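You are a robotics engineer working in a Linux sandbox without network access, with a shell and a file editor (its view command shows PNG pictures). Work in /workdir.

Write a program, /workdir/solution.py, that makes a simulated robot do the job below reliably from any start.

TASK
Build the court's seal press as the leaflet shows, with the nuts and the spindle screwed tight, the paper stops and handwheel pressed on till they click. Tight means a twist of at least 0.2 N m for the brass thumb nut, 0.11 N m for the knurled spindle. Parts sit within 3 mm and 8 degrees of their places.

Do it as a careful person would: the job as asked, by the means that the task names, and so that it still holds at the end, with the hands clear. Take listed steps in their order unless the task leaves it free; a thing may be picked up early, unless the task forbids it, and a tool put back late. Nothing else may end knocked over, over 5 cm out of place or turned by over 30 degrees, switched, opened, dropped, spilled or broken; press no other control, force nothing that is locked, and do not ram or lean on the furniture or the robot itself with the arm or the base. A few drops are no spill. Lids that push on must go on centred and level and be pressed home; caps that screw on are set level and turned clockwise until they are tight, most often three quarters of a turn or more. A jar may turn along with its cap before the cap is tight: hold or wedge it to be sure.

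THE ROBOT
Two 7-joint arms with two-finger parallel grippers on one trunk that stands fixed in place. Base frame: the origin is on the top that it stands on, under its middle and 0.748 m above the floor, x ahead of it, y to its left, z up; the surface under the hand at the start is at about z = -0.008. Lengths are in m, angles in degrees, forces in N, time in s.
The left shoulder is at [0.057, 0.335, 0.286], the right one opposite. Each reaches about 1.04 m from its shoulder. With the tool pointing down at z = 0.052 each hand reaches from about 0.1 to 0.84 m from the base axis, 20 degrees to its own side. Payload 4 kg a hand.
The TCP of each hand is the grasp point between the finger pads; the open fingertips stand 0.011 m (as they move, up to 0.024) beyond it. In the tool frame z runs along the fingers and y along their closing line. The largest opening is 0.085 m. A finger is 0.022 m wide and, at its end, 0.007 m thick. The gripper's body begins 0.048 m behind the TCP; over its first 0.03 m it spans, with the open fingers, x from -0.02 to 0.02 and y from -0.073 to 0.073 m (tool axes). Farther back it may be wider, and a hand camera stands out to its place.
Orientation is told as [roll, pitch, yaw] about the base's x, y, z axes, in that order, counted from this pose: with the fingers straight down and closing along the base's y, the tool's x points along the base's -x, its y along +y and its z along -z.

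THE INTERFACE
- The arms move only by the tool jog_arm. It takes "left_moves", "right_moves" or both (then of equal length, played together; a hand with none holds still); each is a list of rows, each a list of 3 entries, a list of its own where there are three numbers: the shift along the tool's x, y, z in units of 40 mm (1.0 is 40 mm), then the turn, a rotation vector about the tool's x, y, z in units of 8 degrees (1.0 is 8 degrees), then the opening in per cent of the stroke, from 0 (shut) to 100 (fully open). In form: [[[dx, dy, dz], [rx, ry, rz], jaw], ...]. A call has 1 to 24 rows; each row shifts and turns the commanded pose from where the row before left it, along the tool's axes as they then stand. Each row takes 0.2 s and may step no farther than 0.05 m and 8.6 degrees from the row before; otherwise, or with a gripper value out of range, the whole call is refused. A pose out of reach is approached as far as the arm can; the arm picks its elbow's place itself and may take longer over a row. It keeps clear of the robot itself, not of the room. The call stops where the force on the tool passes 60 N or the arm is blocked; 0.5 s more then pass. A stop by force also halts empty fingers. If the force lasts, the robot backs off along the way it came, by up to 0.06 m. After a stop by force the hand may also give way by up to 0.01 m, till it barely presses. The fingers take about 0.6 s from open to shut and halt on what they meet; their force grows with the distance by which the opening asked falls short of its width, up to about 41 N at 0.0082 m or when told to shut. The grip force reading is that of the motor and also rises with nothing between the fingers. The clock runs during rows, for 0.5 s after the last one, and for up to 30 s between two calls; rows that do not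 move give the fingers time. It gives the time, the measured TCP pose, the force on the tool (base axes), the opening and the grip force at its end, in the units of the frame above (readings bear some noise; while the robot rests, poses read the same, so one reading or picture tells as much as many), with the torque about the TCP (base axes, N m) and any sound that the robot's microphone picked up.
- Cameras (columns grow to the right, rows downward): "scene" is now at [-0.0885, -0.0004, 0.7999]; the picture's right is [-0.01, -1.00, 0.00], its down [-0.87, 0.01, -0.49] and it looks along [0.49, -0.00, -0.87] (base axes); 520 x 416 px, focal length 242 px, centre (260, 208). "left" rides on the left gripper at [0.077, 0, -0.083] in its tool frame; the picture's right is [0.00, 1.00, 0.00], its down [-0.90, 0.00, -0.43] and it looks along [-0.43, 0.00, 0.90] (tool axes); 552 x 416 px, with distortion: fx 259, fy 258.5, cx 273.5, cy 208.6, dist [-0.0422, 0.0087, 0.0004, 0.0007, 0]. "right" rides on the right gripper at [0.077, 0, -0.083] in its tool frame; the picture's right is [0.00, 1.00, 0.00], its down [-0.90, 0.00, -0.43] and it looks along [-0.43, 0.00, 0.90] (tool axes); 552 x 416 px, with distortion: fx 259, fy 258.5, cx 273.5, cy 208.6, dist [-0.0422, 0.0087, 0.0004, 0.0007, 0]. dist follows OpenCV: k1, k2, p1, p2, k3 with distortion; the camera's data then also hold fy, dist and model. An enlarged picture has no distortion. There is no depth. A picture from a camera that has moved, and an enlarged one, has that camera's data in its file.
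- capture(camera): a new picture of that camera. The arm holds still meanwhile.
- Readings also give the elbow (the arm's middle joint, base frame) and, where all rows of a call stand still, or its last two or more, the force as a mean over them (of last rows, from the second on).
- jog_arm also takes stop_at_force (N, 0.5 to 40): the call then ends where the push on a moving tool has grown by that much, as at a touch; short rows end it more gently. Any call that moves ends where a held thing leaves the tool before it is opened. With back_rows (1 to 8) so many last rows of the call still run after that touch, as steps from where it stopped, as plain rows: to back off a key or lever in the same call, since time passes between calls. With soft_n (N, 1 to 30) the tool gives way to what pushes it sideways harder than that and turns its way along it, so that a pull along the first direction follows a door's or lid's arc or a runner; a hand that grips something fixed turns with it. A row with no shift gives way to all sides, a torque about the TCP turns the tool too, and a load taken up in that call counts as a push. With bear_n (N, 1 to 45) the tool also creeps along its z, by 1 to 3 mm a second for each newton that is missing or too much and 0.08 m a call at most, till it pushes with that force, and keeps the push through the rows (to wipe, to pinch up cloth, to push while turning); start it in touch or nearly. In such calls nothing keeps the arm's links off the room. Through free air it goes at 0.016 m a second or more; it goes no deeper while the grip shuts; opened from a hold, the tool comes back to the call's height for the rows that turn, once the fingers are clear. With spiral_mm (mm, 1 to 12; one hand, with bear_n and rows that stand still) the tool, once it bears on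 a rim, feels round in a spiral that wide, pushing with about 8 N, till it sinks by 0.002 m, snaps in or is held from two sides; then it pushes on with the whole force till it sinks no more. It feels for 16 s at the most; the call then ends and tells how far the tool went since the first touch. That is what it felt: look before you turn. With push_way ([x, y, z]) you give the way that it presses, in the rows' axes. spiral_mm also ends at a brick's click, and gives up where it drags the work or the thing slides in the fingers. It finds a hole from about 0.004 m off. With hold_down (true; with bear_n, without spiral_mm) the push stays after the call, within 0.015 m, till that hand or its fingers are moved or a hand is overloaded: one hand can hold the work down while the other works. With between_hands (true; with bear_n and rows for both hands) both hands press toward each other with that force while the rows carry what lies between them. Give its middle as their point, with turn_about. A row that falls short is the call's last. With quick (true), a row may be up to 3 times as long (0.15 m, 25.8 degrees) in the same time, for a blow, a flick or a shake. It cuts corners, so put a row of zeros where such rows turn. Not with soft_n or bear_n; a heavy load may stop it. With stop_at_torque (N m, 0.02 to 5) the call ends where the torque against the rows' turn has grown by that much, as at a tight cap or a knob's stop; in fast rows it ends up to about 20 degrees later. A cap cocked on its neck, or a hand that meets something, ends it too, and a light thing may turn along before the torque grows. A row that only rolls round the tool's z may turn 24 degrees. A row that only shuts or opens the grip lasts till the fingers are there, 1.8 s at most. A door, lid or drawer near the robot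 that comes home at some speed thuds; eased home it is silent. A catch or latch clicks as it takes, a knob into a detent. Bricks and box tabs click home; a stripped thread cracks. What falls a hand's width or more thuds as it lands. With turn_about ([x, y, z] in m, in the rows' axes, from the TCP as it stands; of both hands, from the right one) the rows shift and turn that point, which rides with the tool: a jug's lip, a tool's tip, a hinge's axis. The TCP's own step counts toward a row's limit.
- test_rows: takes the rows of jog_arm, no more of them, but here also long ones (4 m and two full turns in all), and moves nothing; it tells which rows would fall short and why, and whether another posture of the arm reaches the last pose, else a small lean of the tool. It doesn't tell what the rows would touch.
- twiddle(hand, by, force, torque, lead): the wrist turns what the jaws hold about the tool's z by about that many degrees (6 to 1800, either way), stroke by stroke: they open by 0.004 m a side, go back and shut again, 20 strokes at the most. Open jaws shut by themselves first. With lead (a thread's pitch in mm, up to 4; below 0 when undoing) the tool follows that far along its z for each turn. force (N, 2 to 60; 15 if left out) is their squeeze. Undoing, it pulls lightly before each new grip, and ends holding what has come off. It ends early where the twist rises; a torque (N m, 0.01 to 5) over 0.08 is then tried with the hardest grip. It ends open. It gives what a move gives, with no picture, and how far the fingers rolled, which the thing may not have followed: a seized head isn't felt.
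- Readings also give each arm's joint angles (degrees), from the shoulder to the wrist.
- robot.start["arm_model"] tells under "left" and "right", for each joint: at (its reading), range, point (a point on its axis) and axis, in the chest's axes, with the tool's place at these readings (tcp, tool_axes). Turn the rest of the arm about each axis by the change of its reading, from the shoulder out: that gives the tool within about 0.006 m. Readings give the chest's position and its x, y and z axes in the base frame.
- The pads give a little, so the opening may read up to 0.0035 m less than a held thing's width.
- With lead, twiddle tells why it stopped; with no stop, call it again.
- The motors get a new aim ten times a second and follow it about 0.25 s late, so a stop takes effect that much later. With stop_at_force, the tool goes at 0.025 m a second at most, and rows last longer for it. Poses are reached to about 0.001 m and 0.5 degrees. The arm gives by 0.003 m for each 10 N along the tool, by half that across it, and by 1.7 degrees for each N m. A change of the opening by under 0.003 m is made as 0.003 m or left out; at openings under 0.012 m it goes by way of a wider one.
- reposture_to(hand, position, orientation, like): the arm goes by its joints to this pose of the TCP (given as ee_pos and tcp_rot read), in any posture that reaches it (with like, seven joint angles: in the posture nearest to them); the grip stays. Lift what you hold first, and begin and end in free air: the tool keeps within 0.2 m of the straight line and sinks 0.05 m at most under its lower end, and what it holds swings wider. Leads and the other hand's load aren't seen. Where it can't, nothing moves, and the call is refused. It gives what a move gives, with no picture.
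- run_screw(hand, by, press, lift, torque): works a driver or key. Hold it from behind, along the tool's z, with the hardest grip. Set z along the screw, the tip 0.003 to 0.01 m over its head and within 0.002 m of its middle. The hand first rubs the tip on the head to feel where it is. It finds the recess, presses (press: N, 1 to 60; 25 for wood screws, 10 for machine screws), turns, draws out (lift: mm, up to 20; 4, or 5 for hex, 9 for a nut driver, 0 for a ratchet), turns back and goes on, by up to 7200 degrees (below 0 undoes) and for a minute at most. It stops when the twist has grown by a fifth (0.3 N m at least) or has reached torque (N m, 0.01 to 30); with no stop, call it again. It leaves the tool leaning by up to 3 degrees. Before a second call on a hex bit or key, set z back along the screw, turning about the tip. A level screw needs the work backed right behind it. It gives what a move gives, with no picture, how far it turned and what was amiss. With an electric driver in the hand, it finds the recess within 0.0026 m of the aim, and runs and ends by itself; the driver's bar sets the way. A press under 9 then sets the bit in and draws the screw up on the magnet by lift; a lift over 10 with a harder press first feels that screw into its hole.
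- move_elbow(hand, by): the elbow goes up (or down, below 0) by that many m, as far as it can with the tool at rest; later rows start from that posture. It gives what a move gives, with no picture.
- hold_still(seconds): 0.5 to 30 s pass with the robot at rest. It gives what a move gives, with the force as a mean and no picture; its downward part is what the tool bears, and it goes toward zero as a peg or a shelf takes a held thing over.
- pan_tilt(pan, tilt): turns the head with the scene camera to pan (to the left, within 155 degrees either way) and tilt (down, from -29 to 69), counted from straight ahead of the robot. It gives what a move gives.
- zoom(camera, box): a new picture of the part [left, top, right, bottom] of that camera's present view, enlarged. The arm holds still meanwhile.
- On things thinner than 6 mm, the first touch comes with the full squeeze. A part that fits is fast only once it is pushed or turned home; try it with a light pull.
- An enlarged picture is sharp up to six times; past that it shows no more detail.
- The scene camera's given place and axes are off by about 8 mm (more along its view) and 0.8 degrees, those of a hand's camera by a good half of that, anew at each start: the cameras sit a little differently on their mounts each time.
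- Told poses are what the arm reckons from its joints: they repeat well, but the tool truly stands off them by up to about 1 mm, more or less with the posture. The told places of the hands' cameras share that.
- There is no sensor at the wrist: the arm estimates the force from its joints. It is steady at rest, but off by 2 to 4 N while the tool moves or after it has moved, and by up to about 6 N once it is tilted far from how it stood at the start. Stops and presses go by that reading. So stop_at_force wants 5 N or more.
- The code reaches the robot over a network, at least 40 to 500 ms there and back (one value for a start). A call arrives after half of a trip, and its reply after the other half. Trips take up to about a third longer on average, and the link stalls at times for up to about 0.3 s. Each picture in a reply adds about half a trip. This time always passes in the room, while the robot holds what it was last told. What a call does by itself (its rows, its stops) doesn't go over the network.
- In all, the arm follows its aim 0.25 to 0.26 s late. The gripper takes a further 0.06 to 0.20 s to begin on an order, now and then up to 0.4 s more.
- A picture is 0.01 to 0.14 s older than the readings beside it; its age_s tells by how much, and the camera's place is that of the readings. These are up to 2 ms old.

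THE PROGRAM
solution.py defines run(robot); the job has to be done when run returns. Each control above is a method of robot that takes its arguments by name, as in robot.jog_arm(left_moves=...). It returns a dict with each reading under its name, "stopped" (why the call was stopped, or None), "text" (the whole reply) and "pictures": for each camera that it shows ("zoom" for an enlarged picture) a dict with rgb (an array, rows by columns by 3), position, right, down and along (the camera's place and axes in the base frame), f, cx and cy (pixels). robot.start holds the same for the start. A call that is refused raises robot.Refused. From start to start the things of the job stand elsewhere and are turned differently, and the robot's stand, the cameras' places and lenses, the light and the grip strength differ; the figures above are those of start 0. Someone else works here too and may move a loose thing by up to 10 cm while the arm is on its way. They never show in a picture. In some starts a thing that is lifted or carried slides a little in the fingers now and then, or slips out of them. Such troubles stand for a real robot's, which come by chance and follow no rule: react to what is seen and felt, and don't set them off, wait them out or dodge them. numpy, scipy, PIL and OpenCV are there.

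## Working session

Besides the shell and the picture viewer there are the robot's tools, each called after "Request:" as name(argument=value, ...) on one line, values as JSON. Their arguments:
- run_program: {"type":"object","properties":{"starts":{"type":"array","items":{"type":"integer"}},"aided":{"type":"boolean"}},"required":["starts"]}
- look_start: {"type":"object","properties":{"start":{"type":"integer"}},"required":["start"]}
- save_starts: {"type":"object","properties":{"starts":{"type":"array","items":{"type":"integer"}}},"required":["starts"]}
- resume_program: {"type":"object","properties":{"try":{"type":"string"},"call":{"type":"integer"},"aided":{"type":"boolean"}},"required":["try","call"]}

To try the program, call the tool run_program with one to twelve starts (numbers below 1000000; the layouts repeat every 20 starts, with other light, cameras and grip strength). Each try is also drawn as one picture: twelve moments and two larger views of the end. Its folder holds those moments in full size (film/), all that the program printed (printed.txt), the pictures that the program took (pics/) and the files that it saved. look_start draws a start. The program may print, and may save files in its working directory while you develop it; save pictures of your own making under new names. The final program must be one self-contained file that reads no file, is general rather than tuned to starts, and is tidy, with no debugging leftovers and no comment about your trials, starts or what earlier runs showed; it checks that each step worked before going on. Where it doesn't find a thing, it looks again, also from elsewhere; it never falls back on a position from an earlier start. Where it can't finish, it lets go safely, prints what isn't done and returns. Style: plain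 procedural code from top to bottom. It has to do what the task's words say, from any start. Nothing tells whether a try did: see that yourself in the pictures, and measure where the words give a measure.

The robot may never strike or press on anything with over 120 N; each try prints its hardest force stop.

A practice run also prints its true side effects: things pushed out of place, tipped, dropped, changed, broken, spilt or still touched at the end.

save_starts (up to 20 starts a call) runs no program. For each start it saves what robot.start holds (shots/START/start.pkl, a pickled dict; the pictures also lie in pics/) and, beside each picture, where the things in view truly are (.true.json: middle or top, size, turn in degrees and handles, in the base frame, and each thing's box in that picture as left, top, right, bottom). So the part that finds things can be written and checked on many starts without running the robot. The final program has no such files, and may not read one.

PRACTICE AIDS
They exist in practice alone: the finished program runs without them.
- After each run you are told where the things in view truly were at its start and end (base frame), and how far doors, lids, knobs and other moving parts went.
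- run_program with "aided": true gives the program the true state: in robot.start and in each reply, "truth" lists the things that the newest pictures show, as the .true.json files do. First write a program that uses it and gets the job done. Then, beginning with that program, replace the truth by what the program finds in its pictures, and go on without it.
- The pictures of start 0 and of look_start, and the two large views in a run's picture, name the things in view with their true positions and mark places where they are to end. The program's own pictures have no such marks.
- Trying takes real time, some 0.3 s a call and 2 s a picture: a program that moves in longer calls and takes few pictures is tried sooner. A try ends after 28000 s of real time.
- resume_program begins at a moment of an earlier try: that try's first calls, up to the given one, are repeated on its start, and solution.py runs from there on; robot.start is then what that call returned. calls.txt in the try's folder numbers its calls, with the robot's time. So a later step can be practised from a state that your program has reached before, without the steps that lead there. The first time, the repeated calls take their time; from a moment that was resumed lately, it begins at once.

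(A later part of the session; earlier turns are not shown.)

Request:
run_program(starts=[100,101,102,103,104,105,106,107,108,109,110,111])

```text
start 100: the program ran to its end; ended at 1593 s after 589 calls; force stops 0; side effects: none; picture: runs/025_start100/film.png
truly, at the start (base frame, m): red counter die middle [0.275, 0.122, 0.016], turned 74.0 degrees; brass seal die middle [0.287, -0.15, 0.032], turned -83.0 degrees; steel guide bar middle [0.413, 0.218, 0.022], turned -83.0 degrees; green bridge middle [0.466, -0.147, 0.025], turned 101.0 degrees; long black pillar middle [0.238, 0.329, 0.028], turned 89.0 degrees; short brass pillar middle [0.413, 0.045, 0.022], turned -18.0 degrees; long black pillar middle [0.446, -0.279, 0.028], turned 117.0 degrees; short brass pillar middle [0.395, -0.206, 0.022], turned 174.0 degrees; brass thumb nut middle [0.387, 0.367, 0.01], turned 112.0 degrees; white paper stop middle [0.437, 0.296, 0.016], turned -84.0 degrees; brass thumb nut middle [0.351, -0.223, 0.017], turned 174.0 degrees; white paper stop middle [0.344, -0.345, 0.006], turned 77.0 degrees; knurled spindle middle [0.371, 0.174, 0.023], turned 32.0 degrees; black handwheel middle [0.369, -0.125, 0.018], turned -83.0 degrees; seal press leaflet middle [0.585, 0.047, 0.133], turned -83.0 degrees; seal press base middle [0.332, 0.017, 0.063], turned -83.0 degrees
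truly, at the end (base frame, m): red counter die middle [0.332, 0.017, 0.032], turned 96.0 degrees; brass seal die middle [0.333, 0.016, 0.06], turned -76.0 degrees; steel guide bar middle [0.332, 0.016, 0.066], turned -83.0 degrees; green bridge middle [0.333, 0.016, 0.101], turned 97.0 degrees; long black pillar middle [0.326, 0.068, 0.044], turned -39.0 degrees; short brass pillar middle [0.326, 0.068, 0.082], turned -11.0 degrees; long black pillar middle [0.339, -0.035, 0.044], turned 154.0 degrees; short brass pillar middle [0.339, -0.035, 0.082], turned -149.0 degrees; brass thumb nut middle [0.339, -0.035, 0.113], turned -50.0 degrees; white paper stop middle [0.362, 0.046, 0.03], turned -178.0 degrees; brass thumb nut middle [0.326, 0.068, 0.113], turned -175.0 degrees; white paper stop middle [0.368, -0.005, 0.03], turned -108.0 degrees; knurled spindle middle [0.333, 0.016, 0.109], turned -77.0 degrees; black handwheel middle [0.333, 0.016, 0.131], turned -74.0 degrees
The seal press is built.

start 101: the program ran to its end; ended at 1811 s after 667 calls; force stops 0; side effects: none; picture: runs/025_start101/film.png
truly, at the start (base frame, m): red counter die middle [0.252, 0.169, 0.006], turned -96.0 degrees; brass seal die middle [0.38, -0.064, 0.023], turned 100.0 degrees; steel guide bar middle [0.425, 0.18, 0.012], turned -96.0 degrees; green bridge middle [0.383, -0.197, 0.016], turned -96.0 degrees; long black pillar middle [0.36, 0.231, 0.018], turned 11.0 degrees; short brass pillar middle [0.353, 0.095, 0.012], turned -5.0 degrees; long black pillar middle [0.376, -0.294, 0.018], turned 34.0 degrees; short brass pillar middle [0.221, -0.312, 0.012], turned -153.0 degrees; brass thumb nut middle [0.34, 0.329, 0.007], turned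 96.0 degrees; brass thumb nut middle [0.432, -0.263, 0.0], turned 129.0 degrees; white paper stop middle [0.25, -0.257, 0.007], turned -148.0 degrees; knurled spindle middle [0.316, 0.222, 0.013], turned 96.0 degrees; black handwheel middle [0.303, -0.143, 0.008], turned -96.0 degrees; seal press leaflet middle [0.552, -0.025, 0.123], turned -96.0 degrees; seal press base middle [0.299, 0.003, 0.054], turned -96.0 degrees; seal press board middle [0.314, 0.002, 0.008], turned -96.0 degrees
truly, at the end (base frame, m): red counter die middle [0.299, 0.004, 0.022], turned -88.0 degrees; brass seal die middle [0.3, 0.003, 0.051], turned 109.0 degrees; steel guide bar middle [0.299, 0.003, 0.056], turned -97.0 degrees; green bridge middle [0.299, 0.003, 0.092], turned -96.0 degrees; long black pillar middle [0.305, 0.055, 0.034], turned -26.0 degrees; short brass pillar middle [0.305, 0.055, 0.072], turned 32.0 degrees; long black pillar middle [0.294, -0.049, 0.034], turned 88.0 degrees; short brass pillar middle [0.294, -0.049, 0.072], turned -63.0 degrees; brass thumb nut middle [0.305, 0.055, 0.103], turned -27.0 degrees; white paper stop middle [0.335, 0.025, 0.02], turned 53.0 degrees; brass thumb nut middle [0.293, -0.048, 0.103], turned -122.0 degrees; white paper stop middle [0.329, -0.026, 0.02], turned 148.0 degrees; knurled spindle middle [0.299, 0.003, 0.099], turned -169.0 degrees; black handwheel middle [0.299, 0.003, 0.121], turned -90.0 degrees
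Trying the paper stop again: stopped in row 6 (left hand): the held thing left the tool; the commanded pose is now the measured one.
Trying the paper stop again: the paper stop is not on its seat.
Trying the handwheel again: stopped in row 6 (left hand): the held thing left the tool; the commanded pose is now the measured one.
The seal press is built.

start 102: the program ran to its end; ended at 1649 s after 694 calls; force stops 0; side effects: none; picture: runs/025_start102/film.png
truly, at the start (base frame, m): red counter die middle [0.351, 0.148, 0.015], turned -33.0 degrees; brass seal die middle [0.422, -0.114, 0.031], turned -155.0 degrees; steel guide bar middle [0.462, 0.109, 0.021], turned -97.0 degrees; green bridge middle [0.418, -0.268, 0.024], turned -97.0 degrees; long black pillar middle [0.328, 0.219, 0.027], turned 32.0 degrees; short brass pillar middle [0.387, 0.094, 0.021], turned 84.0 degrees; long black pillar middle [0.4, -0.397, 0.027], turned -176.0 degrees; short brass pillar middle [0.474, -0.343, 0.008], turned -96.0 degrees; brass thumb nut middle [0.371, 0.259, 0.016], turned -68.0 degrees; white paper stop middle [0.363, 0.214, 0.015], turned -150.0 degrees; brass thumb nut middle [0.345, -0.363, 0.016], turned 53.0 degrees; white paper stop middle [0.364, -0.458, 0.005], turned -100.0 degrees; knurled spindle middle [0.38, 0.044, 0.022], turned 159.0 degrees; black handwheel middle [0.277, -0.209, 0.017], turned -119.0 degrees; seal press leaflet middle [0.589, -0.097, 0.131], turned -97.0 degrees; seal press base middle [0.336, -0.068, 0.062], turned -97.0 degrees
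truly, at the end (base frame, m): red counter die middle [0.335, -0.069, 0.031], turned -106.0 degrees; brass seal die middle [0.336, -0.068, 0.059], turned -145.0 degrees; steel guide bar middle [0.336, -0.068, 0.065], turned -97.0 degrees; green bridge middle [0.335, -0.068, 0.1], turned -97.0 degrees; long black pillar middle [0.342, -0.017, 0.043], turned 25.0 degrees; short brass pillar middle [0.342, -0.017, 0.081], turned -12.0 degrees; long black pillar middle [0.33, -0.12, 0.043], turned -122.0 degrees; short brass pillar middle [0.329, -0.12, 0.081], turned 7.0 degrees; brass thumb nut middle [0.342, -0.016, 0.112], turned -96.0 degrees; white paper stop middle [0.371, -0.046, 0.029], turned 165.0 degrees; brass thumb nut middle [0.33, -0.12, 0.112], turned -4.0 degrees; white paper stop middle [0.365, -0.098, 0.029], turned 56.0 degrees; knurled spindle middle [0.335, -0.068, 0.108], turned -127.0 degrees; black handwheel middle [0.335, -0.068, 0.13], turned -96.0 degrees
Trying the paper stop again: stopped in row 5 (right hand): the held thing left the tool; the commanded pose is now the measured one.
Trying the thumb nut again: stopped in row 7 (right hand): the held thing left the tool; the commanded pose is now the measured one.
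The seal press is built.

start 103: the program ran to its end; ended at 1533 s after 630 calls; force stops 0; side effects: none; picture: runs/025_start103/film.png
truly, at the start (base frame, m): red counter die middle [0.381, 0.006, 0.014], turned 15.0 degrees; brass seal die middle [0.215, -0.136, 0.031], turned -89.0 degrees; steel guide bar middle [0.377, 0.218, 0.02], turned -89.0 degrees; green bridge middle [0.386, -0.162, 0.024], turned -89.0 degrees; long black pillar middle [0.328, 0.288, 0.026], turned 75.0 degrees; short brass pillar middle [0.27, 0.189, 0.02], turned 89.0 degrees; long black pillar middle [0.391, -0.286, 0.026], turned 140.0 degrees; short brass pillar middle [0.185, -0.293, 0.02], turned -34.0 degrees; brass thumb nut middle [0.25, 0.345, 0.015], turned -177.0 degrees; white paper stop middle [0.268, 0.308, 0.015], turned -71.0 degrees; brass thumb nut middle [0.275, -0.294, 0.015], turned 40.0 degrees; white paper stop middle [0.338, -0.205, 0.015], turned 56.0 degrees; knurled spindle middle [0.326, 0.135, 0.021], turned -64.0 degrees; black handwheel middle [0.3, -0.119, 0.016], turned -89.0 degrees; seal press leaflet middle [0.531, 0.032, 0.131], turned -89.0 degrees; seal press base middle [0.276, 0.026, 0.062], turned -89.0 degrees
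truly, at the end (base frame, m): red counter die middle [0.276, 0.025, 0.03], turned -28.0 degrees; brass seal die middle [0.277, 0.025, 0.059], turned -72.0 degrees; steel guide bar middle [0.277, 0.026, 0.064], turned -89.0 degrees; green bridge middle [0.277, 0.026, 0.1], turned -89.0 degrees; long black pillar middle [0.276, 0.078, 0.042], turned 77.0 degrees; short brass pillar middle [0.276, 0.077, 0.08], turned 22.0 degrees; long black pillar middle [0.278, -0.027, 0.042], turned -175.0 degrees; short brass pillar middle [0.278, -0.027, 0.08], turned 171.0 degrees; brass thumb nut middle [0.275, 0.078, 0.111], turned -146.0 degrees; white paper stop middle [0.31, 0.0, 0.028], turned -114.0 degrees; brass thumb nut middle [0.278, -0.026, 0.111], turned 39.0 degrees; white paper stop middle [0.309, 0.052, 0.028], turned 121.0 degrees; knurled spindle middle [0.277, 0.026, 0.107], turned 9.0 degrees; black handwheel middle [0.277, 0.026, 0.129], turned -73.0 degrees
The seal press is built.

start 104: the program ran to its end; ended at 1777 s after 668 calls; force stops 0; side effects: none; picture: runs/025_start104/film.png
truly, at the start (base frame, m): red counter die middle [0.216, 0.213, 0.015], turned 160.0 degrees; brass seal die middle [0.177, -0.092, 0.032], turned -91.0 degrees; steel guide bar middle [0.355, 0.254, 0.021], turned -91.0 degrees; green bridge middle [0.333, -0.004, 0.017], turned -94.0 degrees; long black pillar middle [0.317, 0.31, 0.027], turned -42.0 degrees; short brass pillar middle [0.27, 0.165, 0.021], turned 91.0 degrees; long black pillar middle [0.311, -0.211, 0.027], turned 26.0 degrees; short brass pillar middle [0.349, -0.248, 0.021], turned 132.0 degrees; brass thumb nut middle [0.399, 0.306, 0.016], turned -15.0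 degrees; white paper stop middle [0.236, 0.381, 0.016], turned 10.0 degrees; brass thumb nut middle [0.238, -0.188, 0.016], turned 86.0 degrees; white paper stop middle [0.218, -0.247, 0.016], turned -159.0 degrees; knurled spindle middle [0.273, 0.237, 0.022], turned -39.0 degrees; black handwheel middle [0.262, -0.079, 0.017], turned -91.0 degrees; seal press leaflet middle [0.5, 0.06, 0.132], turned -91.0 degrees; seal press base middle [0.246, 0.066, 0.063], turned -91.0 degrees
truly, at the end (base frame, m): red counter die middle [0.246, 0.066, 0.031], turned 44.0 degrees; brass seal die middle [0.246, 0.066, 0.06], turned -77.0 degrees; steel guide bar middle [0.246, 0.067, 0.065], turned -92.0 degrees; green bridge middle [0.246, 0.067, 0.101], turned -92.0 degrees; long black pillar middle [0.247, 0.119, 0.043], turned 115.0 degrees; short brass pillar middle [0.247, 0.119, 0.081], turned 88.0 degrees; long black pillar middle [0.244, 0.015, 0.043], turned 31.0 degrees; brass thumb nut middle [0.247, 0.118, 0.112], turned -76.0 degrees; white paper stop middle [0.279, 0.092, 0.029], turned -73.0 degrees; brass thumb nut middle [0.244, 0.014, 0.112], turned 82.0 degrees; white paper stop middle [0.278, 0.04, 0.029], turned 158.0 degrees; knurled spindle middle [0.246, 0.067, 0.108], turned -153.0 degrees; black handwheel middle [0.246, 0.067, 0.13], turned -94.0 degrees
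Trying the black pillar again: stopped in row 5 (left hand): the held thing left the tool; the commanded pose is now the measured one.
Trying the black pillar again: stopped in row 4 (left hand): the held thing left the tool; the commanded pose is now the measured one.
The seal press is built.

start 105: the program ran to its end; ended at 1564 s after 658 calls; force stops 0; side effects: none; picture: runs/025_start105/film.png
truly, at the start (base frame, m): red counter die middle [0.226, 0.059, 0.006], turned -68.0 degrees; brass seal die middle [0.423, -0.076, 0.023], turned 179.0 degrees; steel guide bar middle [0.424, 0.185, 0.012], turned -94.0 degrees; green bridge middle [0.398, -0.194, 0.016], turned -94.0 degrees; long black pillar middle [0.247, 0.296, 0.018], turned -74.0 degrees; short brass pillar middle [0.324, 0.171, 0.012], turned 82.0 degrees; long black pillar middle [0.348, -0.318, 0.018], turned 131.0 degrees; short brass pillar middle [0.46, -0.281, 0.0], turned 84.0 degrees; brass thumb nut middle [0.309, 0.306, 0.007], turned -17.0 degrees; white paper stop middle [0.353, 0.269, 0.007], turned 26.0 degrees; brass thumb nut middle [0.271, -0.319, 0.007], turned 158.0 degrees; white paper stop middle [0.337, -0.273, 0.007], turned 122.0 degrees; knurled spindle middle [0.226, -0.058, 0.013], turned -2.0 degrees; black handwheel middle [0.256, -0.164, 0.008], turned 52.0 degrees; seal press leaflet middle [0.56, -0.014, 0.123], turned -94.0 degrees; seal press base middle [0.306, 0.003, 0.054], turned -94.0 degrees
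truly, at the end (base frame, m): red counter die middle [0.306, 0.003, 0.022], turned -27.0 degrees; brass seal die middle [0.306, 0.002, 0.051], turned -155.0 degrees; steel guide bar middle [0.306, 0.002, 0.056], turned -94.0 degrees; green bridge middle [0.306, 0.003, 0.092], turned -94.0 degrees; long black pillar middle [0.31, 0.054, 0.034], turned 116.0 degrees; short brass pillar middle [0.309, 0.054, 0.072], turned 18.0 degrees; long black pillar middle [0.302, -0.05, 0.034], turned 166.0 degrees; short brass pillar middle [0.302, -0.049, 0.072], turned 83.0 degrees; brass thumb nut middle [0.31, 0.054, 0.103], turned -48.0 degrees; white paper stop middle [0.341, 0.026, 0.02], turned -74.0 degrees; brass thumb nut middle [0.303, -0.05, 0.103], turned 166.0 degrees; white paper stop middle [0.337, -0.026, 0.02], turned 92.0 degrees; black handwheel middle [0.306, 0.003, 0.121], turned 77.0 degrees
Trying the paper stop again: the paper stop is not on its seat.
Trying the bridge again: stopped in row 6 (right hand): the held thing left the tool; the commanded pose is now the measured one.
The seal press is built.

start 106: the program ran to its end; ended at 1606 s after 633 calls; force stops 0; side effects: none; picture: runs/025_start106/film.png
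truly, at the start (base frame, m): red counter die middle [0.408, 0.116, 0.01], turned 162.0 degrees; brass seal die middle [0.235, -0.161, 0.026], turned -75.0 degrees; steel guide bar middle [0.404, 0.219, 0.016], turned -92.0 degrees; green bridge middle [0.401, -0.162, 0.019], turned -92.0 degrees; long black pillar middle [0.333, 0.27, 0.022], turned 6.0 degrees; short brass pillar middle [0.278, 0.15, 0.016], turned -107.0 degrees; long black pillar middle [0.195, -0.282, 0.022], turned 29.0 degrees; short brass pillar middle [0.219, -0.246, 0.016], turned -92.0 degrees; brass thumb nut middle [0.283, 0.302, 0.011], turned -137.0 degrees; white paper stop middle [0.424, 0.321, 0.01], turned -123.0 degrees; brass thumb nut middle [0.341, -0.288, 0.011], turned 69.0 degrees; knurled spindle middle [0.233, 0.214, 0.017], turned 123.0 degrees; black handwheel middle [0.307, -0.157, 0.012], turned -101.0 degrees; seal press leaflet middle [0.548, 0.024, 0.126], turned -92.0 degrees; seal press base middle [0.293, 0.032, 0.057], turned -92.0 degrees; seal press board middle [0.308, 0.032, 0.012], turned -92.0 degrees
truly, at the end (base frame, m): red counter die middle [0.371, 0.082, 0.01], turned 151.0 degrees; brass seal die middle [0.293, 0.032, 0.042], turned -50.0 degrees; steel guide bar middle [0.293, 0.032, 0.06], turned -92.0 degrees; green bridge middle [0.294, 0.032, 0.095], turned -92.0 degrees; long black pillar middle [0.295, 0.084, 0.038], turned 3.0 degrees; long black pillar middle [0.292, -0.02, 0.038], turned 115.0 degrees; short brass pillar middle [0.292, -0.02, 0.076], turned -120.0 degrees; brass thumb nut middle [0.295, 0.084, 0.107], turned -171.0 degrees; white paper stop middle [0.327, 0.057, 0.024], turned -67.0 degrees; brass thumb nut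 middle [0.292, -0.02, 0.107], turned 51.0 degrees; white paper stop middle [0.326, 0.005, 0.024], turned 27.0 degrees; black handwheel middle [0.294, 0.032, 0.125], turned -88.0 degrees
Trying the counter die again: stopped in row 6 (left hand): the held thing left the tool; the commanded pose is now the measured one.
Trying the spindle again: stopped in row 5 (left hand): the held thing left the tool; the commanded pose is now the measured one.
The seal press is built.

start 107: the program ran to its end; ended at 1586 s after 627 calls; force stops 0; side effects: none; picture: runs/025_start107/film.png
truly, at the start (base frame, m): red counter die middle [0.462, 0.06, 0.01], turned 87.0 degrees; brass seal die middle [0.455, -0.041, 0.027], turned -157.0 degrees; steel guide bar middle [0.427, 0.212, 0.016], turned -84.0 degrees; green bridge middle [0.466, -0.166, 0.02], turned -84.0 degrees; long black pillar middle [0.361, 0.252, 0.022], turned -52.0 degrees; short brass pillar middle [0.416, 0.047, 0.016], turned 86.0 degrees; long black pillar middle [0.355, -0.344, 0.003], turned -2.0 degrees; short brass pillar middle [0.451, -0.269, 0.016], turned -164.0 degrees; brass thumb nut middle [0.414, 0.307, 0.011], turned -62.0 degrees; white paper stop middle [0.363, 0.289, 0.01], turned 57.0 degrees; brass thumb nut middle [0.35, -0.271, 0.011], turned 42.0 degrees; white paper stop middle [0.43, -0.26, 0.011], turned -159.0 degrees; knurled spindle middle [0.405, -0.138, 0.017], turned -132.0 degrees; black handwheel middle [0.298, -0.123, 0.012], turned 167.0 degrees; seal press leaflet middle [0.596, 0.038, 0.127], turned -84.0 degrees; seal press base middle [0.342, 0.012, 0.057], turned -84.0 degrees
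truly, at the end (base frame, m): red counter die middle [0.342, 0.012, 0.026], turned 33.0 degrees; brass seal die middle [0.343, 0.012, 0.054], turned -138.0 degrees; steel guide bar middle [0.342, 0.012, 0.06], turned -84.0 degrees; green bridge middle [0.342, 0.012, 0.095], turned -84.0 degrees; long black pillar middle [0.337, 0.064, 0.038], turned -75.0 degrees; short brass pillar middle [0.337, 0.064, 0.076], turned 91.0 degrees; long black pillar middle [0.348, -0.04, 0.038], turned -66.0 degrees; short brass pillar middle [0.348, -0.04, 0.076], turned -128.0 degrees; brass thumb nut middle [0.337, 0.064, 0.107], turned -113.0 degrees; white paper stop middle [0.372, 0.041, 0.024], turned 179.0 degrees; brass thumb nut middle [0.348, -0.04, 0.107], turned 38.0 degrees; white paper stop middle [0.378, -0.01, 0.024], turned 1.0 degrees; knurled spindle middle [0.342, 0.012, 0.103], turned 86.0 degrees; black handwheel middle [0.342, 0.012, 0.125], turned 174.0 degrees
Trying the thumb nut again: stopped in row 6 (left hand): the held thing left the tool; the commanded pose is now the measured one.
Trying the spindle again: stopped in row 7 (right hand): the held thing left the tool; the commanded pose is now the measured one.
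The seal press is built.

start 108: the program ran to its end; ended at 1502 s after 623 calls; force stops 0; side effects: none; picture: runs/025_start108/film.png
truly, at the start (base frame, m): red counter die middle [0.217, 0.164, 0.013], turned 112.0 degrees; brass seal die middle [0.172, -0.156, 0.029], turned 76.0 degrees; steel guide bar middle [0.357, 0.181, 0.019], turned -90.0 degrees; green bridge middle [0.357, -0.199, 0.022], turned -90.0 degrees; long black pillar middle [0.295, 0.264, 0.025], turned 118.0 degrees; short brass pillar middle [0.356, 0.071, 0.019], turned -171.0 degrees; long black pillar middle [0.303, -0.241, 0.025], turned -69.0 degrees; short brass pillar middle [0.254, -0.249, 0.019], turned 147.0 degrees; brass thumb nut middle [0.237, 0.271, 0.014], turned 57.0 degrees; white paper stop middle [0.331, 0.273, 0.013], turned -31.0 degrees; brass thumb nut middle [0.194, -0.269, 0.014], turned 4.0 degrees; knurled spindle middle [0.304, 0.174, 0.02], turned 140.0 degrees; black handwheel middle [0.272, -0.154, 0.014], turned -90.0 degrees; seal press leaflet middle [0.507, -0.009, 0.129], turned -90.0 degrees; seal press base middle [0.252, -0.009, 0.06], turned -90.0 degrees; seal press board middle [0.267, -0.009, 0.015], turned -90.0 degrees
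truly, at the end (base frame, m): red counter die middle [0.251, -0.009, 0.028], turned 127.0 degrees; brass seal die middle [0.252, -0.009, 0.057], turned 91.0 degrees; steel guide bar middle [0.252, -0.009, 0.062], turned -91.0 degrees; green bridge middle [0.252, -0.01, 0.098], turned -90.0 degrees; long black pillar middle [0.252, 0.043, 0.04], turned 94.0 degrees; short brass pillar middle [0.252, 0.043, 0.078], turned 174.0 degrees; long black pillar middle [0.252, -0.062, 0.04], turned -70.0 degrees; short brass pillar middle [0.252, -0.062, 0.078], turned 161.0 degrees; brass thumb nut middle [0.252, 0.043, 0.109], turned 106.0 degrees; white paper stop middle [0.285, 0.017, 0.027], turned 140.0 degrees; brass thumb nut middle [0.252, -0.061, 0.109], turned -132.0 degrees; white paper stop middle [0.285, -0.035, 0.027], turned 133.0 degrees; knurled spindle middle [0.252, -0.01, 0.105], turned -72.0 degrees; black handwheel middle [0.252, -0.01, 0.127], turned -92.0 degrees
The seal press is built.

start 109: the program ran to its end; ended at 2194 s after 852 calls; force stops 0; side effects: none; picture: runs/025_start109/film.png
truly, at the start (base frame, m): red counter die middle [0.369, 0.158, 0.014], turned 36.0 degrees; brass seal die middle [0.29, -0.25, 0.031], turned 75.0 degrees; steel guide bar middle [0.448, 0.151, 0.02], turned -92.0 degrees; green bridge middle [0.398, -0.16, 0.016], turned -1.0 degrees; long black pillar middle [0.246, 0.292, 0.026], turned -40.0 degrees; short brass pillar middle [0.257, 0.004, 0.02], turned 159.0 degrees; long black pillar middle [0.223, -0.302, 0.026], turned -162.0 degrees; short brass pillar middle [0.387, -0.257, 0.02], turned -30.0 degrees; brass thumb nut middle [0.485, 0.268, 0.015], turned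 154.0 degrees; white paper stop middle [0.309, 0.314, 0.005], turned 71.0 degrees; brass thumb nut middle [0.44, -0.365, 0.015], turned -46.0 degrees; white paper stop middle [0.242, -0.398, 0.005], turned -58.0 degrees; knurled spindle middle [0.398, 0.09, 0.021], turned 151.0 degrees; black handwheel middle [0.452, 0.022, 0.016], turned -89.0 degrees; seal press leaflet middle [0.589, -0.045, 0.131], turned -92.0 degrees; seal press base middle [0.335, -0.034, 0.062], turned -92.0 degrees
truly, at the end (base frame, m): red counter die middle [0.335, -0.034, 0.03], turned 4.0 degrees; brass seal die middle [0.334, -0.034, 0.059], turned 103.0 degrees; steel guide bar middle [0.334, -0.033, 0.064], turned -92.0 degrees; green bridge middle [0.334, -0.034, 0.1], turned 87.0 degrees; long black pillar middle [0.337, 0.018, 0.042], turned 84.0 degrees; short brass pillar middle [0.337, 0.018, 0.08], turned 156.0 degrees; long black pillar middle [0.332, -0.085, 0.042], turned -66.0 degrees; short brass pillar middle [0.332, -0.086, 0.08], turned -3.0 degrees; brass thumb nut middle [0.337, 0.018, 0.111], turned 106.0 degrees; white paper stop middle [0.369, -0.009, 0.028], turned -124.0 degrees; brass thumb nut middle [0.332, -0.086, 0.111], turned -15.0 degrees; white paper stop middle [0.366, -0.061, 0.029], turned -132.0 degrees; knurled spindle middle [0.334, -0.034, 0.107], turned 155.0 degrees; black handwheel middle [0.334, -0.034, 0.129], turned 95.0 degrees
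Trying the paper stop again: the paper stop has moved.
Trying the paper stop again: the paper stop is not where it was seen.
Trying the guide bar again: stopped in row 6 (left hand): the held thing left the tool; the commanded pose is now the measured one.
Trying the handwheel again: stopped in row 7 (right hand): the held thing left the tool; the commanded pose is now the measured one.
Trying the handwheel again: the handwheel has moved.
The seal press is built.

start 110: the program ran to its end; ended at 1685 s after 684 calls; force stops 0; side effects: none; picture: runs/025_start110/film.png
truly, at the start (base frame, m): red counter die middle [0.393, -0.154, 0.012], turned -116.0 degrees; brass seal die middle [0.255, -0.226, 0.028], turned 2.0 degrees; steel guide bar middle [0.442, 0.08, 0.018], turned -97.0 degrees; green bridge middle [0.397, -0.297, 0.021], turned -97.0 degrees; long black pillar middle [0.428, 0.193, 0.024], turned -101.0 degrees; long black pillar middle [0.21, -0.413, 0.024], turned 99.0 degrees; short brass pillar middle [0.374, -0.462, 0.005], turned -5.0 degrees; brass thumb nut middle [0.505, 0.148, 0.007], turned -50.0 degrees; brass thumb nut middle [0.295, -0.422, 0.013], turned -146.0 degrees; white paper stop middle [0.415, -0.391, 0.012], turned 120.0 degrees; knurled spindle middle [0.386, 0.077, 0.019], turned 175.0 degrees; black handwheel middle [0.318, -0.242, 0.013], turned -97.0 degrees; seal press leaflet middle [0.568, -0.126, 0.128], turned -97.0 degrees; seal press base middle [0.315, -0.096, 0.059], turned -97.0 degrees; seal press board middle [0.33, -0.097, 0.014], turned -97.0 degrees
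truly, at the end (base frame, m): red counter die middle [0.316, -0.096, 0.028], turned -63.0 degrees; brass seal die middle [0.316, -0.096, 0.056], turned 10.0 degrees; steel guide bar middle [0.316, -0.096, 0.062], turned -97.0 degrees; green bridge middle [0.316, -0.096, 0.097], turned -97.0 degrees; long black pillar middle [0.322, -0.045, 0.04], turned -138.0 degrees; short brass pillar middle [0.322, -0.044, 0.078], turned 121.0 degrees; long black pillar middle [0.309, -0.147, 0.04], turned -15.0 degrees; short brass pillar middle [0.309, -0.147, 0.078], turned -168.0 degrees; brass thumb nut middle [0.322, -0.044, 0.109], turned -9.0 degrees; white paper stop middle [0.351, -0.074, 0.026], turned -30.0 degrees; brass thumb nut middle [0.309, -0.148, 0.109], turned 174.0 degrees; white paper stop middle [0.345, -0.126, 0.026], turned 89.0 degrees; knurled spindle middle [0.316, -0.096, 0.105], turned -60.0 degrees; black handwheel middle [0.316, -0.096, 0.127], turned -88.0 degrees; seal press leaflet middle [0.568, -0.126, 0.128], turned -97.0 degrees
Trying the paper stop again: the paper stop has moved.
The seal press is built.

start 111: the program ran to its end; ended at 1820 s after 664 calls; force stops 0; side effects: none; picture: runs/025_start111/film.png
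truly, at the start (base frame, m): red counter die middle [0.354, -0.083, 0.01], turned 19.0 degrees; brass seal die middle [0.191, -0.176, 0.026], turned -97.0 degrees; steel guide bar middle [0.401, 0.176, 0.016], turned -97.0 degrees; green bridge middle [0.357, -0.201, 0.019], turned -97.0 degrees; long black pillar middle [0.233, 0.366, 0.003], turned 170.0 degrees; short brass pillar middle [0.353, 0.092, 0.016], turned 158.0 degrees; long black pillar middle [0.193, -0.247, 0.022], turned 143.0 degrees; short brass pillar middle [0.208, -0.304, 0.016], turned 58.0 degrees; brass thumb nut middle [0.362, 0.263, 0.011], turned -52.0 degrees; white paper stop middle [0.411, 0.296, 0.01], turned 121.0 degrees; brass thumb nut middle [0.273, -0.323, 0.011], turned 68.0 degrees; white paper stop middle [0.315, -0.268, 0.01], turned -98.0 degrees; knurled spindle middle [0.404, 0.025, 0.017], turned -84.0 degrees; black handwheel middle [0.278, -0.147, 0.012], turned -97.0 degrees; seal press leaflet middle [0.528, -0.029, 0.127], turned -97.0 degrees; seal press base middle [0.275, 0.0, 0.057], turned -97.0 degrees
truly, at the end (base frame, m): red counter die middle [0.275, -0.001, 0.026], turned 57.0 degrees; brass seal die middle [0.275, -0.001, 0.054], turned -73.0 degrees; steel guide bar middle [0.275, -0.001, 0.06], turned -97.0 degrees; green bridge middle [0.274, 0.0, 0.095], turned -97.0 degrees; long black pillar middle [0.269, -0.052, 0.038], turned 73.0 degrees; short brass pillar middle [0.281, 0.051, 0.076], turned 137.0 degrees; long black pillar middle [0.281, 0.051, 0.038], turned 21.0 degrees; short brass pillar middle [0.269, -0.053, 0.076], turned 78.0 degrees; brass thumb nut middle [0.281, 0.051, 0.107], turned -71.0 degrees; white paper stop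 middle [0.311, 0.021, 0.024], turned -81.0 degrees; brass thumb nut middle [0.269, -0.052, 0.107], turned 25.0 degrees; white paper stop middle [0.305, -0.03, 0.024], turned -161.0 degrees; knurled spindle middle [0.274, 0.0, 0.103], turned -169.0 degrees; black handwheel middle [0.274, 0.0, 0.125], turned -87.0 degrees
Trying the black pillar again: the black pillar has moved.
The seal press is built.
```

```bash
cd /workdir; ls runs/025_start106 | head; ls runs/025_start106/pics | wc -l; grep -n "left the tool" runs/025_start106/calls.txt | cut -c1-220; sed -n 1,3p runs/025_start106/calls.txt | cut -c1-300; ls exp | tr '\n' ' '
```

```text
calls.txt
film
film.png
pics
printed.txt
solution.py
482
1 1.2 s jog_arm
2 7.4 s reposture_to
3 8.7 s jog_arm
cal1.py cal2.py cal3.pkl cal3.py cal4.py cal5.py det.py drift.py dry.py e10.py e11.py e2.py e3.py e4.py e5.py e6.py e7.py e8.py e9.py flip.py flipall.sh flips.py harness.py holdeval.py holdset.py holdtest.py lib0.py mount3.pkl none.py plan.py shelf.py stats.py t.py t19.py t20.py t21.py t22.py t23.py touch.py 
```

View /workdir/runs/025_start106/film.png

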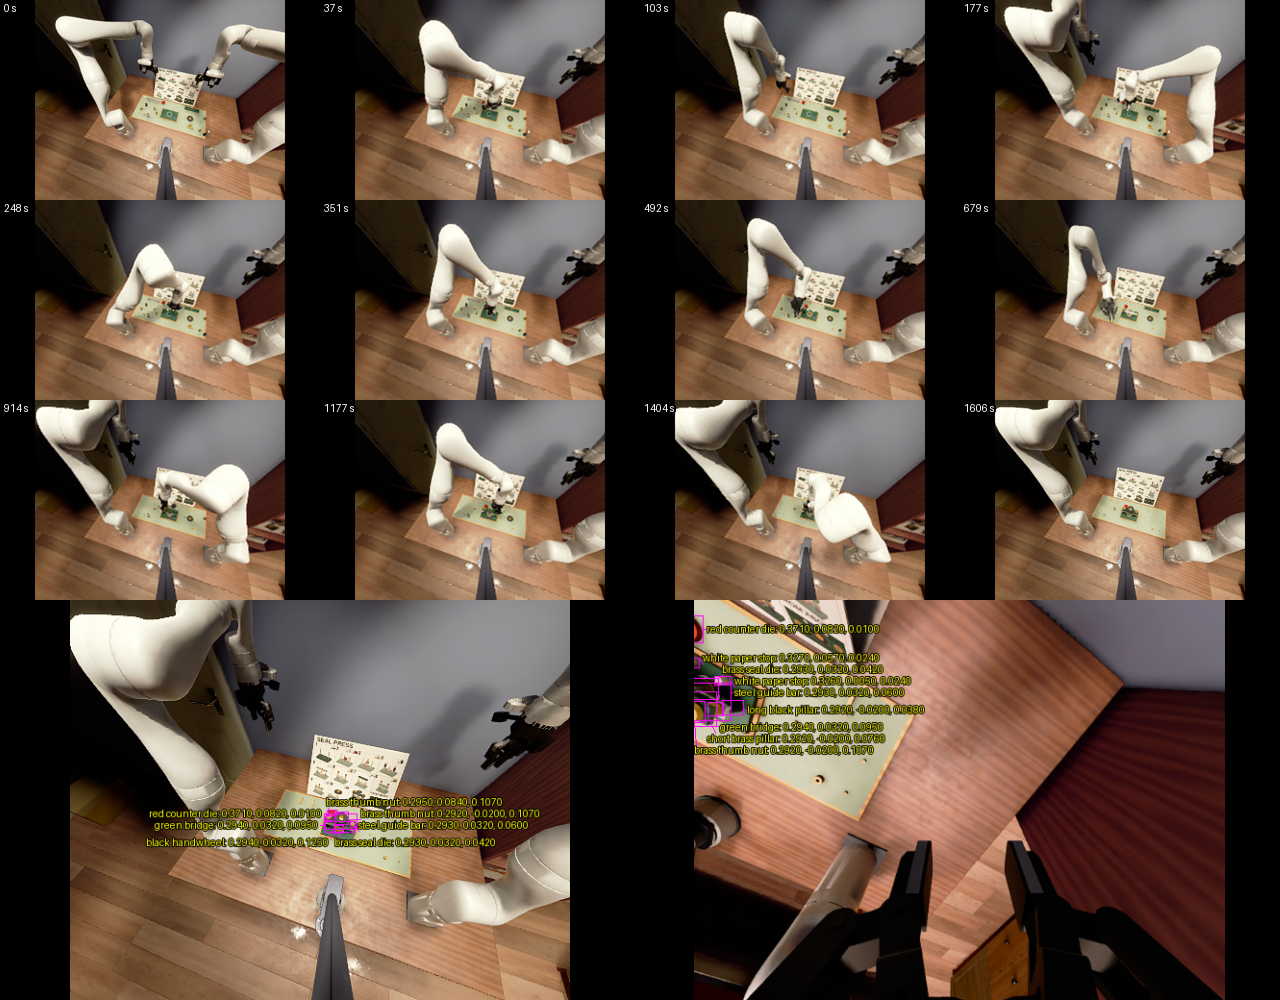

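```bash
cd /workdir && awk '$2>340 && $2<520' runs/025_start106/calls.txt | awk '{printf "%s:%s:%s ", $1,$2,$4}'; echo; ls runs/025_start106/pics | grep png | tr '\n' ' ' | cut -c1-2500; echo; cat runs/025_start106/pics/$(ls runs/025_start106/pics | grep json | sed -n 60p)
```

```text
187:341.2:jog_arm 188:341.3:zoom 189:346.5:jog_arm 190:347.9:jog_arm 191:348.1:zoom 192:348.4:zoom 193:351.2:jog_arm 194:352.3:jog_arm 195:353.1:jog_arm 196:354.2:jog_arm 197:355.8:jog_arm 198:356.0:zoom 199:359.9:jog_arm 200:360.1:zoom 201:360.3:zoom 202:360.5:zoom 203:360.8:zoom 204:361.0:zoom 205:361.3:zoom 206:369.0:jog_arm 207:369.2:zoom 208:375.1:jog_arm 209:375.9:jog_arm 210:376.1:zoom 211:383.9:jog_arm 212:385.3:jog_arm 213:385.5:zoom 214:388.0:jog_arm 215:389.3:jog_arm 216:391.4:jog_arm 217:391.5:zoom 218:395.1:jog_arm 219:396.5:jog_arm 220:396.7:zoom 221:397.0:zoom 222:399.5:jog_arm 223:401.1:jog_arm 224:413.7:jog_arm 225:415.2:jog_arm 226:416.1:jog_arm 227:417.6:jog_arm 228:420.4:jog_arm 229:420.6:zoom 230:424.6:jog_arm 231:424.8:zoom 232:425.1:zoom 233:425.3:zoom 234:425.6:zoom 235:425.8:zoom 236:426.0:zoom 237:431.7:jog_arm 238:431.9:zoom 239:434.9:jog_arm 240:435.1:zoom 241:440.1:jog_arm 242:441.3:jog_arm 243:442.8:jog_arm 244:442.9:zoom 245:445.5:jog_arm 246:446.8:jog_arm 247:448.8:jog_arm 248:449.0:zoom 249:454.9:jog_arm 250:457.8:jog_arm 251:460.1:move_elbow 252:461.3:jog_arm 253:461.5:zoom 254:466.2:jog_arm 255:468.7:jog_arm 256:469.9:jog_arm 257:471.7:jog_arm 258:471.9:zoom 259:474.5:jog_arm 260:475.7:jog_arm 261:476.8:jog_arm 262:478.8:jog_arm 263:481.6:jog_arm 264:484.2:jog_arm 265:484.4:zoom 266:487.8:jog_arm 267:490.1:jog_arm 268:492.4:jog_arm 269:495.0:jog_arm 270:496.5:jog_arm 271:496.6:zoom 272:496.9:zoom 273:499.4:jog_arm 274:500.9:jog_arm 275:513.6:jog_arm 276:515.2:jog_arm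 277:516.0:jog_arm 278:517.1:jog_arm 279:519.9:jog_arm 
000_left.png 000_right.png 000_scene.png 009_scene.png 010_zoom.png 012_zoom.png 014_zoom.png 016_zoom.png 017_zoom.png 019_zoom.png 022_zoom.png 024_zoom.png 027_zoom.png 029_zoom.png 033_zoom.png 034_zoom.png 037_zoom.png 038_zoom.png 040_zoom.png 043_zoom.png 045_zoom.png 048_zoom.png 050_zoom.png 053_zoom.png 054_zoom.png 055_zoom.png 056_zoom.png 057_zoom.png 058_zoom.png 061_zoom.png 063_zoom.png 067_zoom.png 072_zoom.png 077_zoom.png 082_zoom.png 090_zoom.png 096_zoom.png 097_zoom.png 107_zoom.png 116_zoom.png 118_zoom.png 119_zoom.png 120_zoom.png 121_zoom.png 122_zoom.png 123_zoom.png 126_zoom.png 128_zoom.png 132_zoom.png 136_zoom.png 139_zoom.png 143_zoom.png 150_zoom.png 155_zoom.png 156_zoom.png 162_zoom.png 171_zoom.png 173_zoom.png 174_zoom.png 175_zoom.png 176_zoom.png 177_zoom.png 178_zoom.png 181_zoom.png 184_zoom.png 188_zoom.png 192_zoom.png 196_zoom.png 197_zoom.png 200_zoom.png 201_zoom.png 202_zoom.png 203_zoom.png 204_zoom.png 205_zoom.png 207_zoom.png 210_zoom.png 214_zoom.png 218_zoom.png 221_zoom.png 222_zoom.png 229_zoom.png 231_zoom.png 232_zoom.png 233_zoom.png 234_zoom.png 235_zoom.png 236_zoom.png 238_zoom.png 242_zoom.png 245_zoom.png 249_zoom.png 253_zoom.png 254_zoom.png 263_zoom.png 265_zoom.png 266_zoom.png 267_zoom.png 268_zoom.png 269_zoom.png 270_zoom.png 272_zoom.png 274_zoom.png 279_zoom.png 283_zoom.png 288_zoom.png 294_zoom.png 301_zoom.png 308_zoom.png 309_zoom.png 318_zoom.png 320_zoom.png 321_zoom.png 322_zoom.png 323_zoom.png 324_zoom.png 325_zoom.png 327_zoom.png 329_zoom.png 333_zoom.png 338_zoom.png 341_zoom.png 342_zoom.png 348_zoom.png 350_zoom.png 351_zoom.png 352_zoom.png 353_zoom.png 354_zoom.png 355_zoom.png 358_zoom.png 360_zoom.png 363_zoom.png 367_zoom.png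 370_zoom.png 371_zoom.png 378_zoom.png 380_zoom.png 381_zoom.png 382_zoom.png 383_zoom.png 384_zoom.png 385_zoom.png 387_zoom.png 389_zoom.png 393_zoom.png 397_zoom.png 403_zoom.png 408_zoom.png 415_zoom.png 422_zoom.png 423_zoom.png 429_zoom.png 431_zoom.png 432_zoom.png 433_zoom.png 434_zoom.png 435_zoom.png 436_zoom.png 438_zoom.png 440_zoom.png 444_zoom.png 448_zoom.png 451_zoom.png 452_zoom.png 460_zoom.png 463_zoom.png 464_zoom.png 465_zoom.png 466_zoom.png 467_zoom.png 468_zoom.png 471_zoom.png 473_zoom.png 476_zoom.png 480_zoom.png 483_zoom.png 484_zoom.png 490_zoom.png 498_zoom.png 504_zoom.png 510_zoom.png 515_zoom.png 518_zoom.png 519_zoom.png 520_zoom.png 521_zoom.png 522_zoom.png 523_zoom.png 525_zoom.png 528_zoom.png 532_zoom.png 5

{"position": [-0.0864, 0.0197, 0.8047], "right": [0.2575, -0.9663, 0.0], "down": [-0.8067, -0.215, -0.5505], "along": [0.5319, 0.1417, -0.8349], "f": 1174.6, "cx": 174.6, "cy": -86.3, "age_s": 0.038}
```

```bash
cd /workdir && cat exp/harness.py; cat mk.sh; grep -n "DBG" src/j_building.py | cut -c1-220; cat mont.py
```

```text
import pickle,time,builtins,json,traceback
np.set_printoptions(precision=2,suppress=True,linewidth=220,legacy='1.25')
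_out=open('out.txt','w'); _log=open('log.txt','w'); _n=[0]; TRUTH={}
def print(*a):
    s=' '.join(map(str,a))
    _out.write(f"[{_n[0]} {state.get('reading',{}).get('time',0):.0f}s] "+s+'\n'); _out.flush(); _log.write('   # '+s+'\n'); _log.flush()
def slim(v): return {k:x for k,x in v.items() if k not in('dx','dy')}
def _swivel(hand):
    p=measured(hand); along=unit(p[:3,3]-WRIST_TO_TCP*p[:3,2]-shoulder(hand)); up=unit(Z-along[2]*along)
    e=1000*np.array(state['reading'][hand+'_elbow'])-shoulder(hand)
    return np.degrees(np.arctan2(e@np.cross(up,along)*SIDE[hand],e@up))
_order=order
_KNOWN=('time','left_','right_','chest','head pan','left joints','right joints','stops so far')
def order(control,**k):
    _n[0]+=1
    r=_order(control,**k)
    tr=r.get('truth') or []
    TRUTH['last']=tr['things'] if isinstance(tr,dict) else tr
    if control in('zoom','capture'):
        _log.write(f"{_n[0]} {control} {k['camera']}\n"); return r
    hs=[h for h in HANDS if h+'_moves' in k or k.get('hand')==h]
    opts={a:(len(b) if a.endswith('moves') else b) for a,b in k.items() if a not in('hand','like','position','orientation')}
    s=f"{_n[0]} t={r.get('time')} {control} {opts}"
    if control!='test_rows':
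      for h in hs:
        rd=state['reading']
        s+=f" | {h[0]} {measured(h)[:3,3].round(1)} {rd[h+'_tcp_rot']} F{rd[h+'_contact_force']} M{rd[h+'_moment']} o={opening(h):.1f} g={rd[h+'_grasp_force']} sw={_swivel(h):.0f} q={np.round(rd[h+'_joint angles']).astype(int).tolist()} e={(1000*np.array(rd[h+'_elbow'])).round().astype(int).tolist()}"
    extra=[l for l in r['text'].split('\n') if l and not l.startswith(_KNOWN)]
    _log.write(s+(' >> '+' / '.join(extra) if extra else '')+'\n'); _log.flush()
    return r
_NAMES={'white paper stop':'paper stop','red counter die':'counter die','brass seal die':'seal die','long black pillar':'black pillar','steel guide bar':'guide bar','short brass pillar':'brass pillar','green bridge':'bridge','brass thumb nut':'thumb nut','knurled spindle':'spindle','black handwheel':'handwheel'}
_MID={'paper stop':-5,'seal die':18,'spindle':-7,'handwheel':2,'bridge':1.5}
def truth_error(name,pose):
    c=pose[:3,3]+_MID.get(name,0)*pose[:3,2]
    e=[(c-1000*np.array(t['centre']),t) for t in TRUTH.get('last',[]) if _NAMES.get(t['name'])==name]
    if not e: return ''
    d,t=min(e,key=lambda x:np.linalg.norm(x[0])); return f"TRUE err {d.round(1)} tilt {t.get('tilt')}"
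def sketch(views,items,text=''):
    ims=[]
    for view in views:
        im=np.ascontiguousarray(view['rgb']).copy()
        for k,(shape,pose) in enumerate(items):
            _,px,_,w=outline(shape,pose,view,max(0.8,5*length(view['pose'][:3,3]-pose[:3,3])/view['f']),view['blockers'])
            for p in px:
                if abs(p).max()<1e4: cv2.circle(im,(int(round(p[0]*16)),int(round(p[1]*16))),12,[(255,0,255),(0,80,255),(0,255,255)][k%3],-1,cv2.LINE_AA,4)
        cv2.putText(im,f'{_n[0]} {text}',(4,22),0,0.75,(0,0,0),4); cv2.putText(im,f'{_n[0]} {text}',(4,22),0,0.75,(255,255,0),2); ims.append(im)
    for k,im in enumerate(ims): cv2.imwrite(f'k{_n[0]:04d}{"ab"[k%2]}.jpg',im[...,::-1])
    pickle.dump(dict(views=[{k:(cv2.imencode('.png',x)[1] if k=='rgb' else x) for k,x in v.items() if k not in('dx','dy','paints')} for v in views],items=items,text=text,press=state['press'],truth=TRUTH.get('last')),open(f'k{_n[0]:04d}.pkl','wb'))
def checkpoint(tag):
    st={k:v for k,v in state.items() if k not in('robot','reading')}
    st['lenses']={c:{k:(np.zeros(x.shape[:2]+(0,)) if k=='rgb' else x) for k,x in p.items()} for c,p in st['lenses'].items()}
    pickle.dump(st,open(f'c{_n[0]:04d}.pkl','wb')); print('CHECKPOINT',tag)
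def restore(robot,blob,n):
    import base64
    state.clear(); state.update(pickle.loads(base64.b64decode(blob))); state.update(robot=robot,reading=dict(robot.start)); [state.setdefault(*a) for a in (('mirages',[]),('mishaps',0),('dice',np.random.default_rng(0)))]; _n[0]=n; vary_plans(0); [p.setdefault('tries',0) for p in state['parts']]
def force(hand): return np.array(state['reading'][hand+'_contact_force'])
#!/bin/bash
# mk.sh exp/eN.py [checkpoint.pkl]
cat src/*.py exp/harness.py $1 > solution.py
if [ -n "$2" ]; then n=$(basename $2 .pkl | sed 's/^c0*//'); echo "RESUME=('$(base64 -w0 $2)',$n)" >> solution.py; else echo "RESUME=None" >> solution.py; fi
python -m pyflakes solution.py 2>/dev/null | head; python -c "import ast;ast.parse(open('solution.py').read())"
24:    print("press", hand, round(support, 2), difference(pose, state["press"]))  #DBG
25:    sketch([view], [(PLATE + RODS, pose)], f"press {support:.2f}")  #DBG
66:        print("slid", round(left, 2), force(hand), state["clicked"])  #DBG
86:    print("twist", reply.get("fingers rolled"), reply["stopped"])  #DBG
107:    print("seat", name, round(support, 2), round(merit(name, pose, [view], support), 2), error, truth_error(name, pose))  #DBG
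108:    sketch([view], [(shape, pose)], f"seat {support:.2f}")  #DBG
135:        print("pushed", push, (measured(hand) - tool)[:3, 3], force(hand), state["clicked"])  #DBG
213:        if RESUME: restore(robot, *RESUME); to_do = to_do[-len(state["parts"]):]  #DBG
214:        else:  #DBG
217:            checkpoint(to_do[0][0])  #DBG
222:    except Exception: print(traceback.format_exc())  #DBG
import sys
from PIL import Image
def mont(files,out,cols=2,scale=1.0):
    ims=[Image.open(f).convert('RGB') for f in files]
    ims=[i.resize((int(i.width*scale),int(i.height*scale)),Image.LANCZOS) for i in ims]
    w=max(i.width for i in ims);h=max(i.height for i in ims)
    rows=(len(ims)+cols-1)//cols
    M=Image.new('RGB',(w*cols,h*rows))
    for k,i in enumerate(ims): M.paste(i,((k%cols)*w,(k//cols)*h))
    M.save(out)
if __name__=='__main__':
    mont(sys.argv[4:],sys.argv[1],int(sys.argv[2]),float(sys.argv[3]))
```

```bash
cd /workdir && P=runs/025_start106/pics; python mont.py v/a.png 3 0.7 $P/188_zoom.png $P/192_zoom.png $P/196_zoom.png $P/197_zoom.png $P/200_zoom.png $P/203_zoom.png $P/207_zoom.png $P/221_zoom.png $P/229_zoom.png; sed -n 170,200p runs/025_start106/calls.txt | tr '\n' ';'
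```

```text
170 309.8 s jog_arm;171 309.9 s zoom;172 310.2 s zoom;173 310.4 s zoom;174 310.7 s zoom;175 310.9 s zoom;176 311.2 s zoom;177 317.4 s jog_arm;178 317.6 s zoom;179 323.5 s jog_arm;180 324.3 s jog_arm;181 324.5 s zoom;182 333.0 s jog_arm;183 334.5 s jog_arm;184 334.6 s zoom;185 337.6 s jog_arm;186 338.9 s jog_arm;187 341.2 s jog_arm;188 341.3 s zoom;189 346.5 s jog_arm;190 347.9 s jog_arm;191 348.1 s zoom;192 348.4 s zoom;193 351.2 s jog_arm;194 352.3 s jog_arm;195 353.1 s jog_arm;196 354.2 s jog_arm;197 355.8 s jog_arm;198 356.0 s zoom;199 359.9 s jog_arm;200 360.1 s zoom;
```

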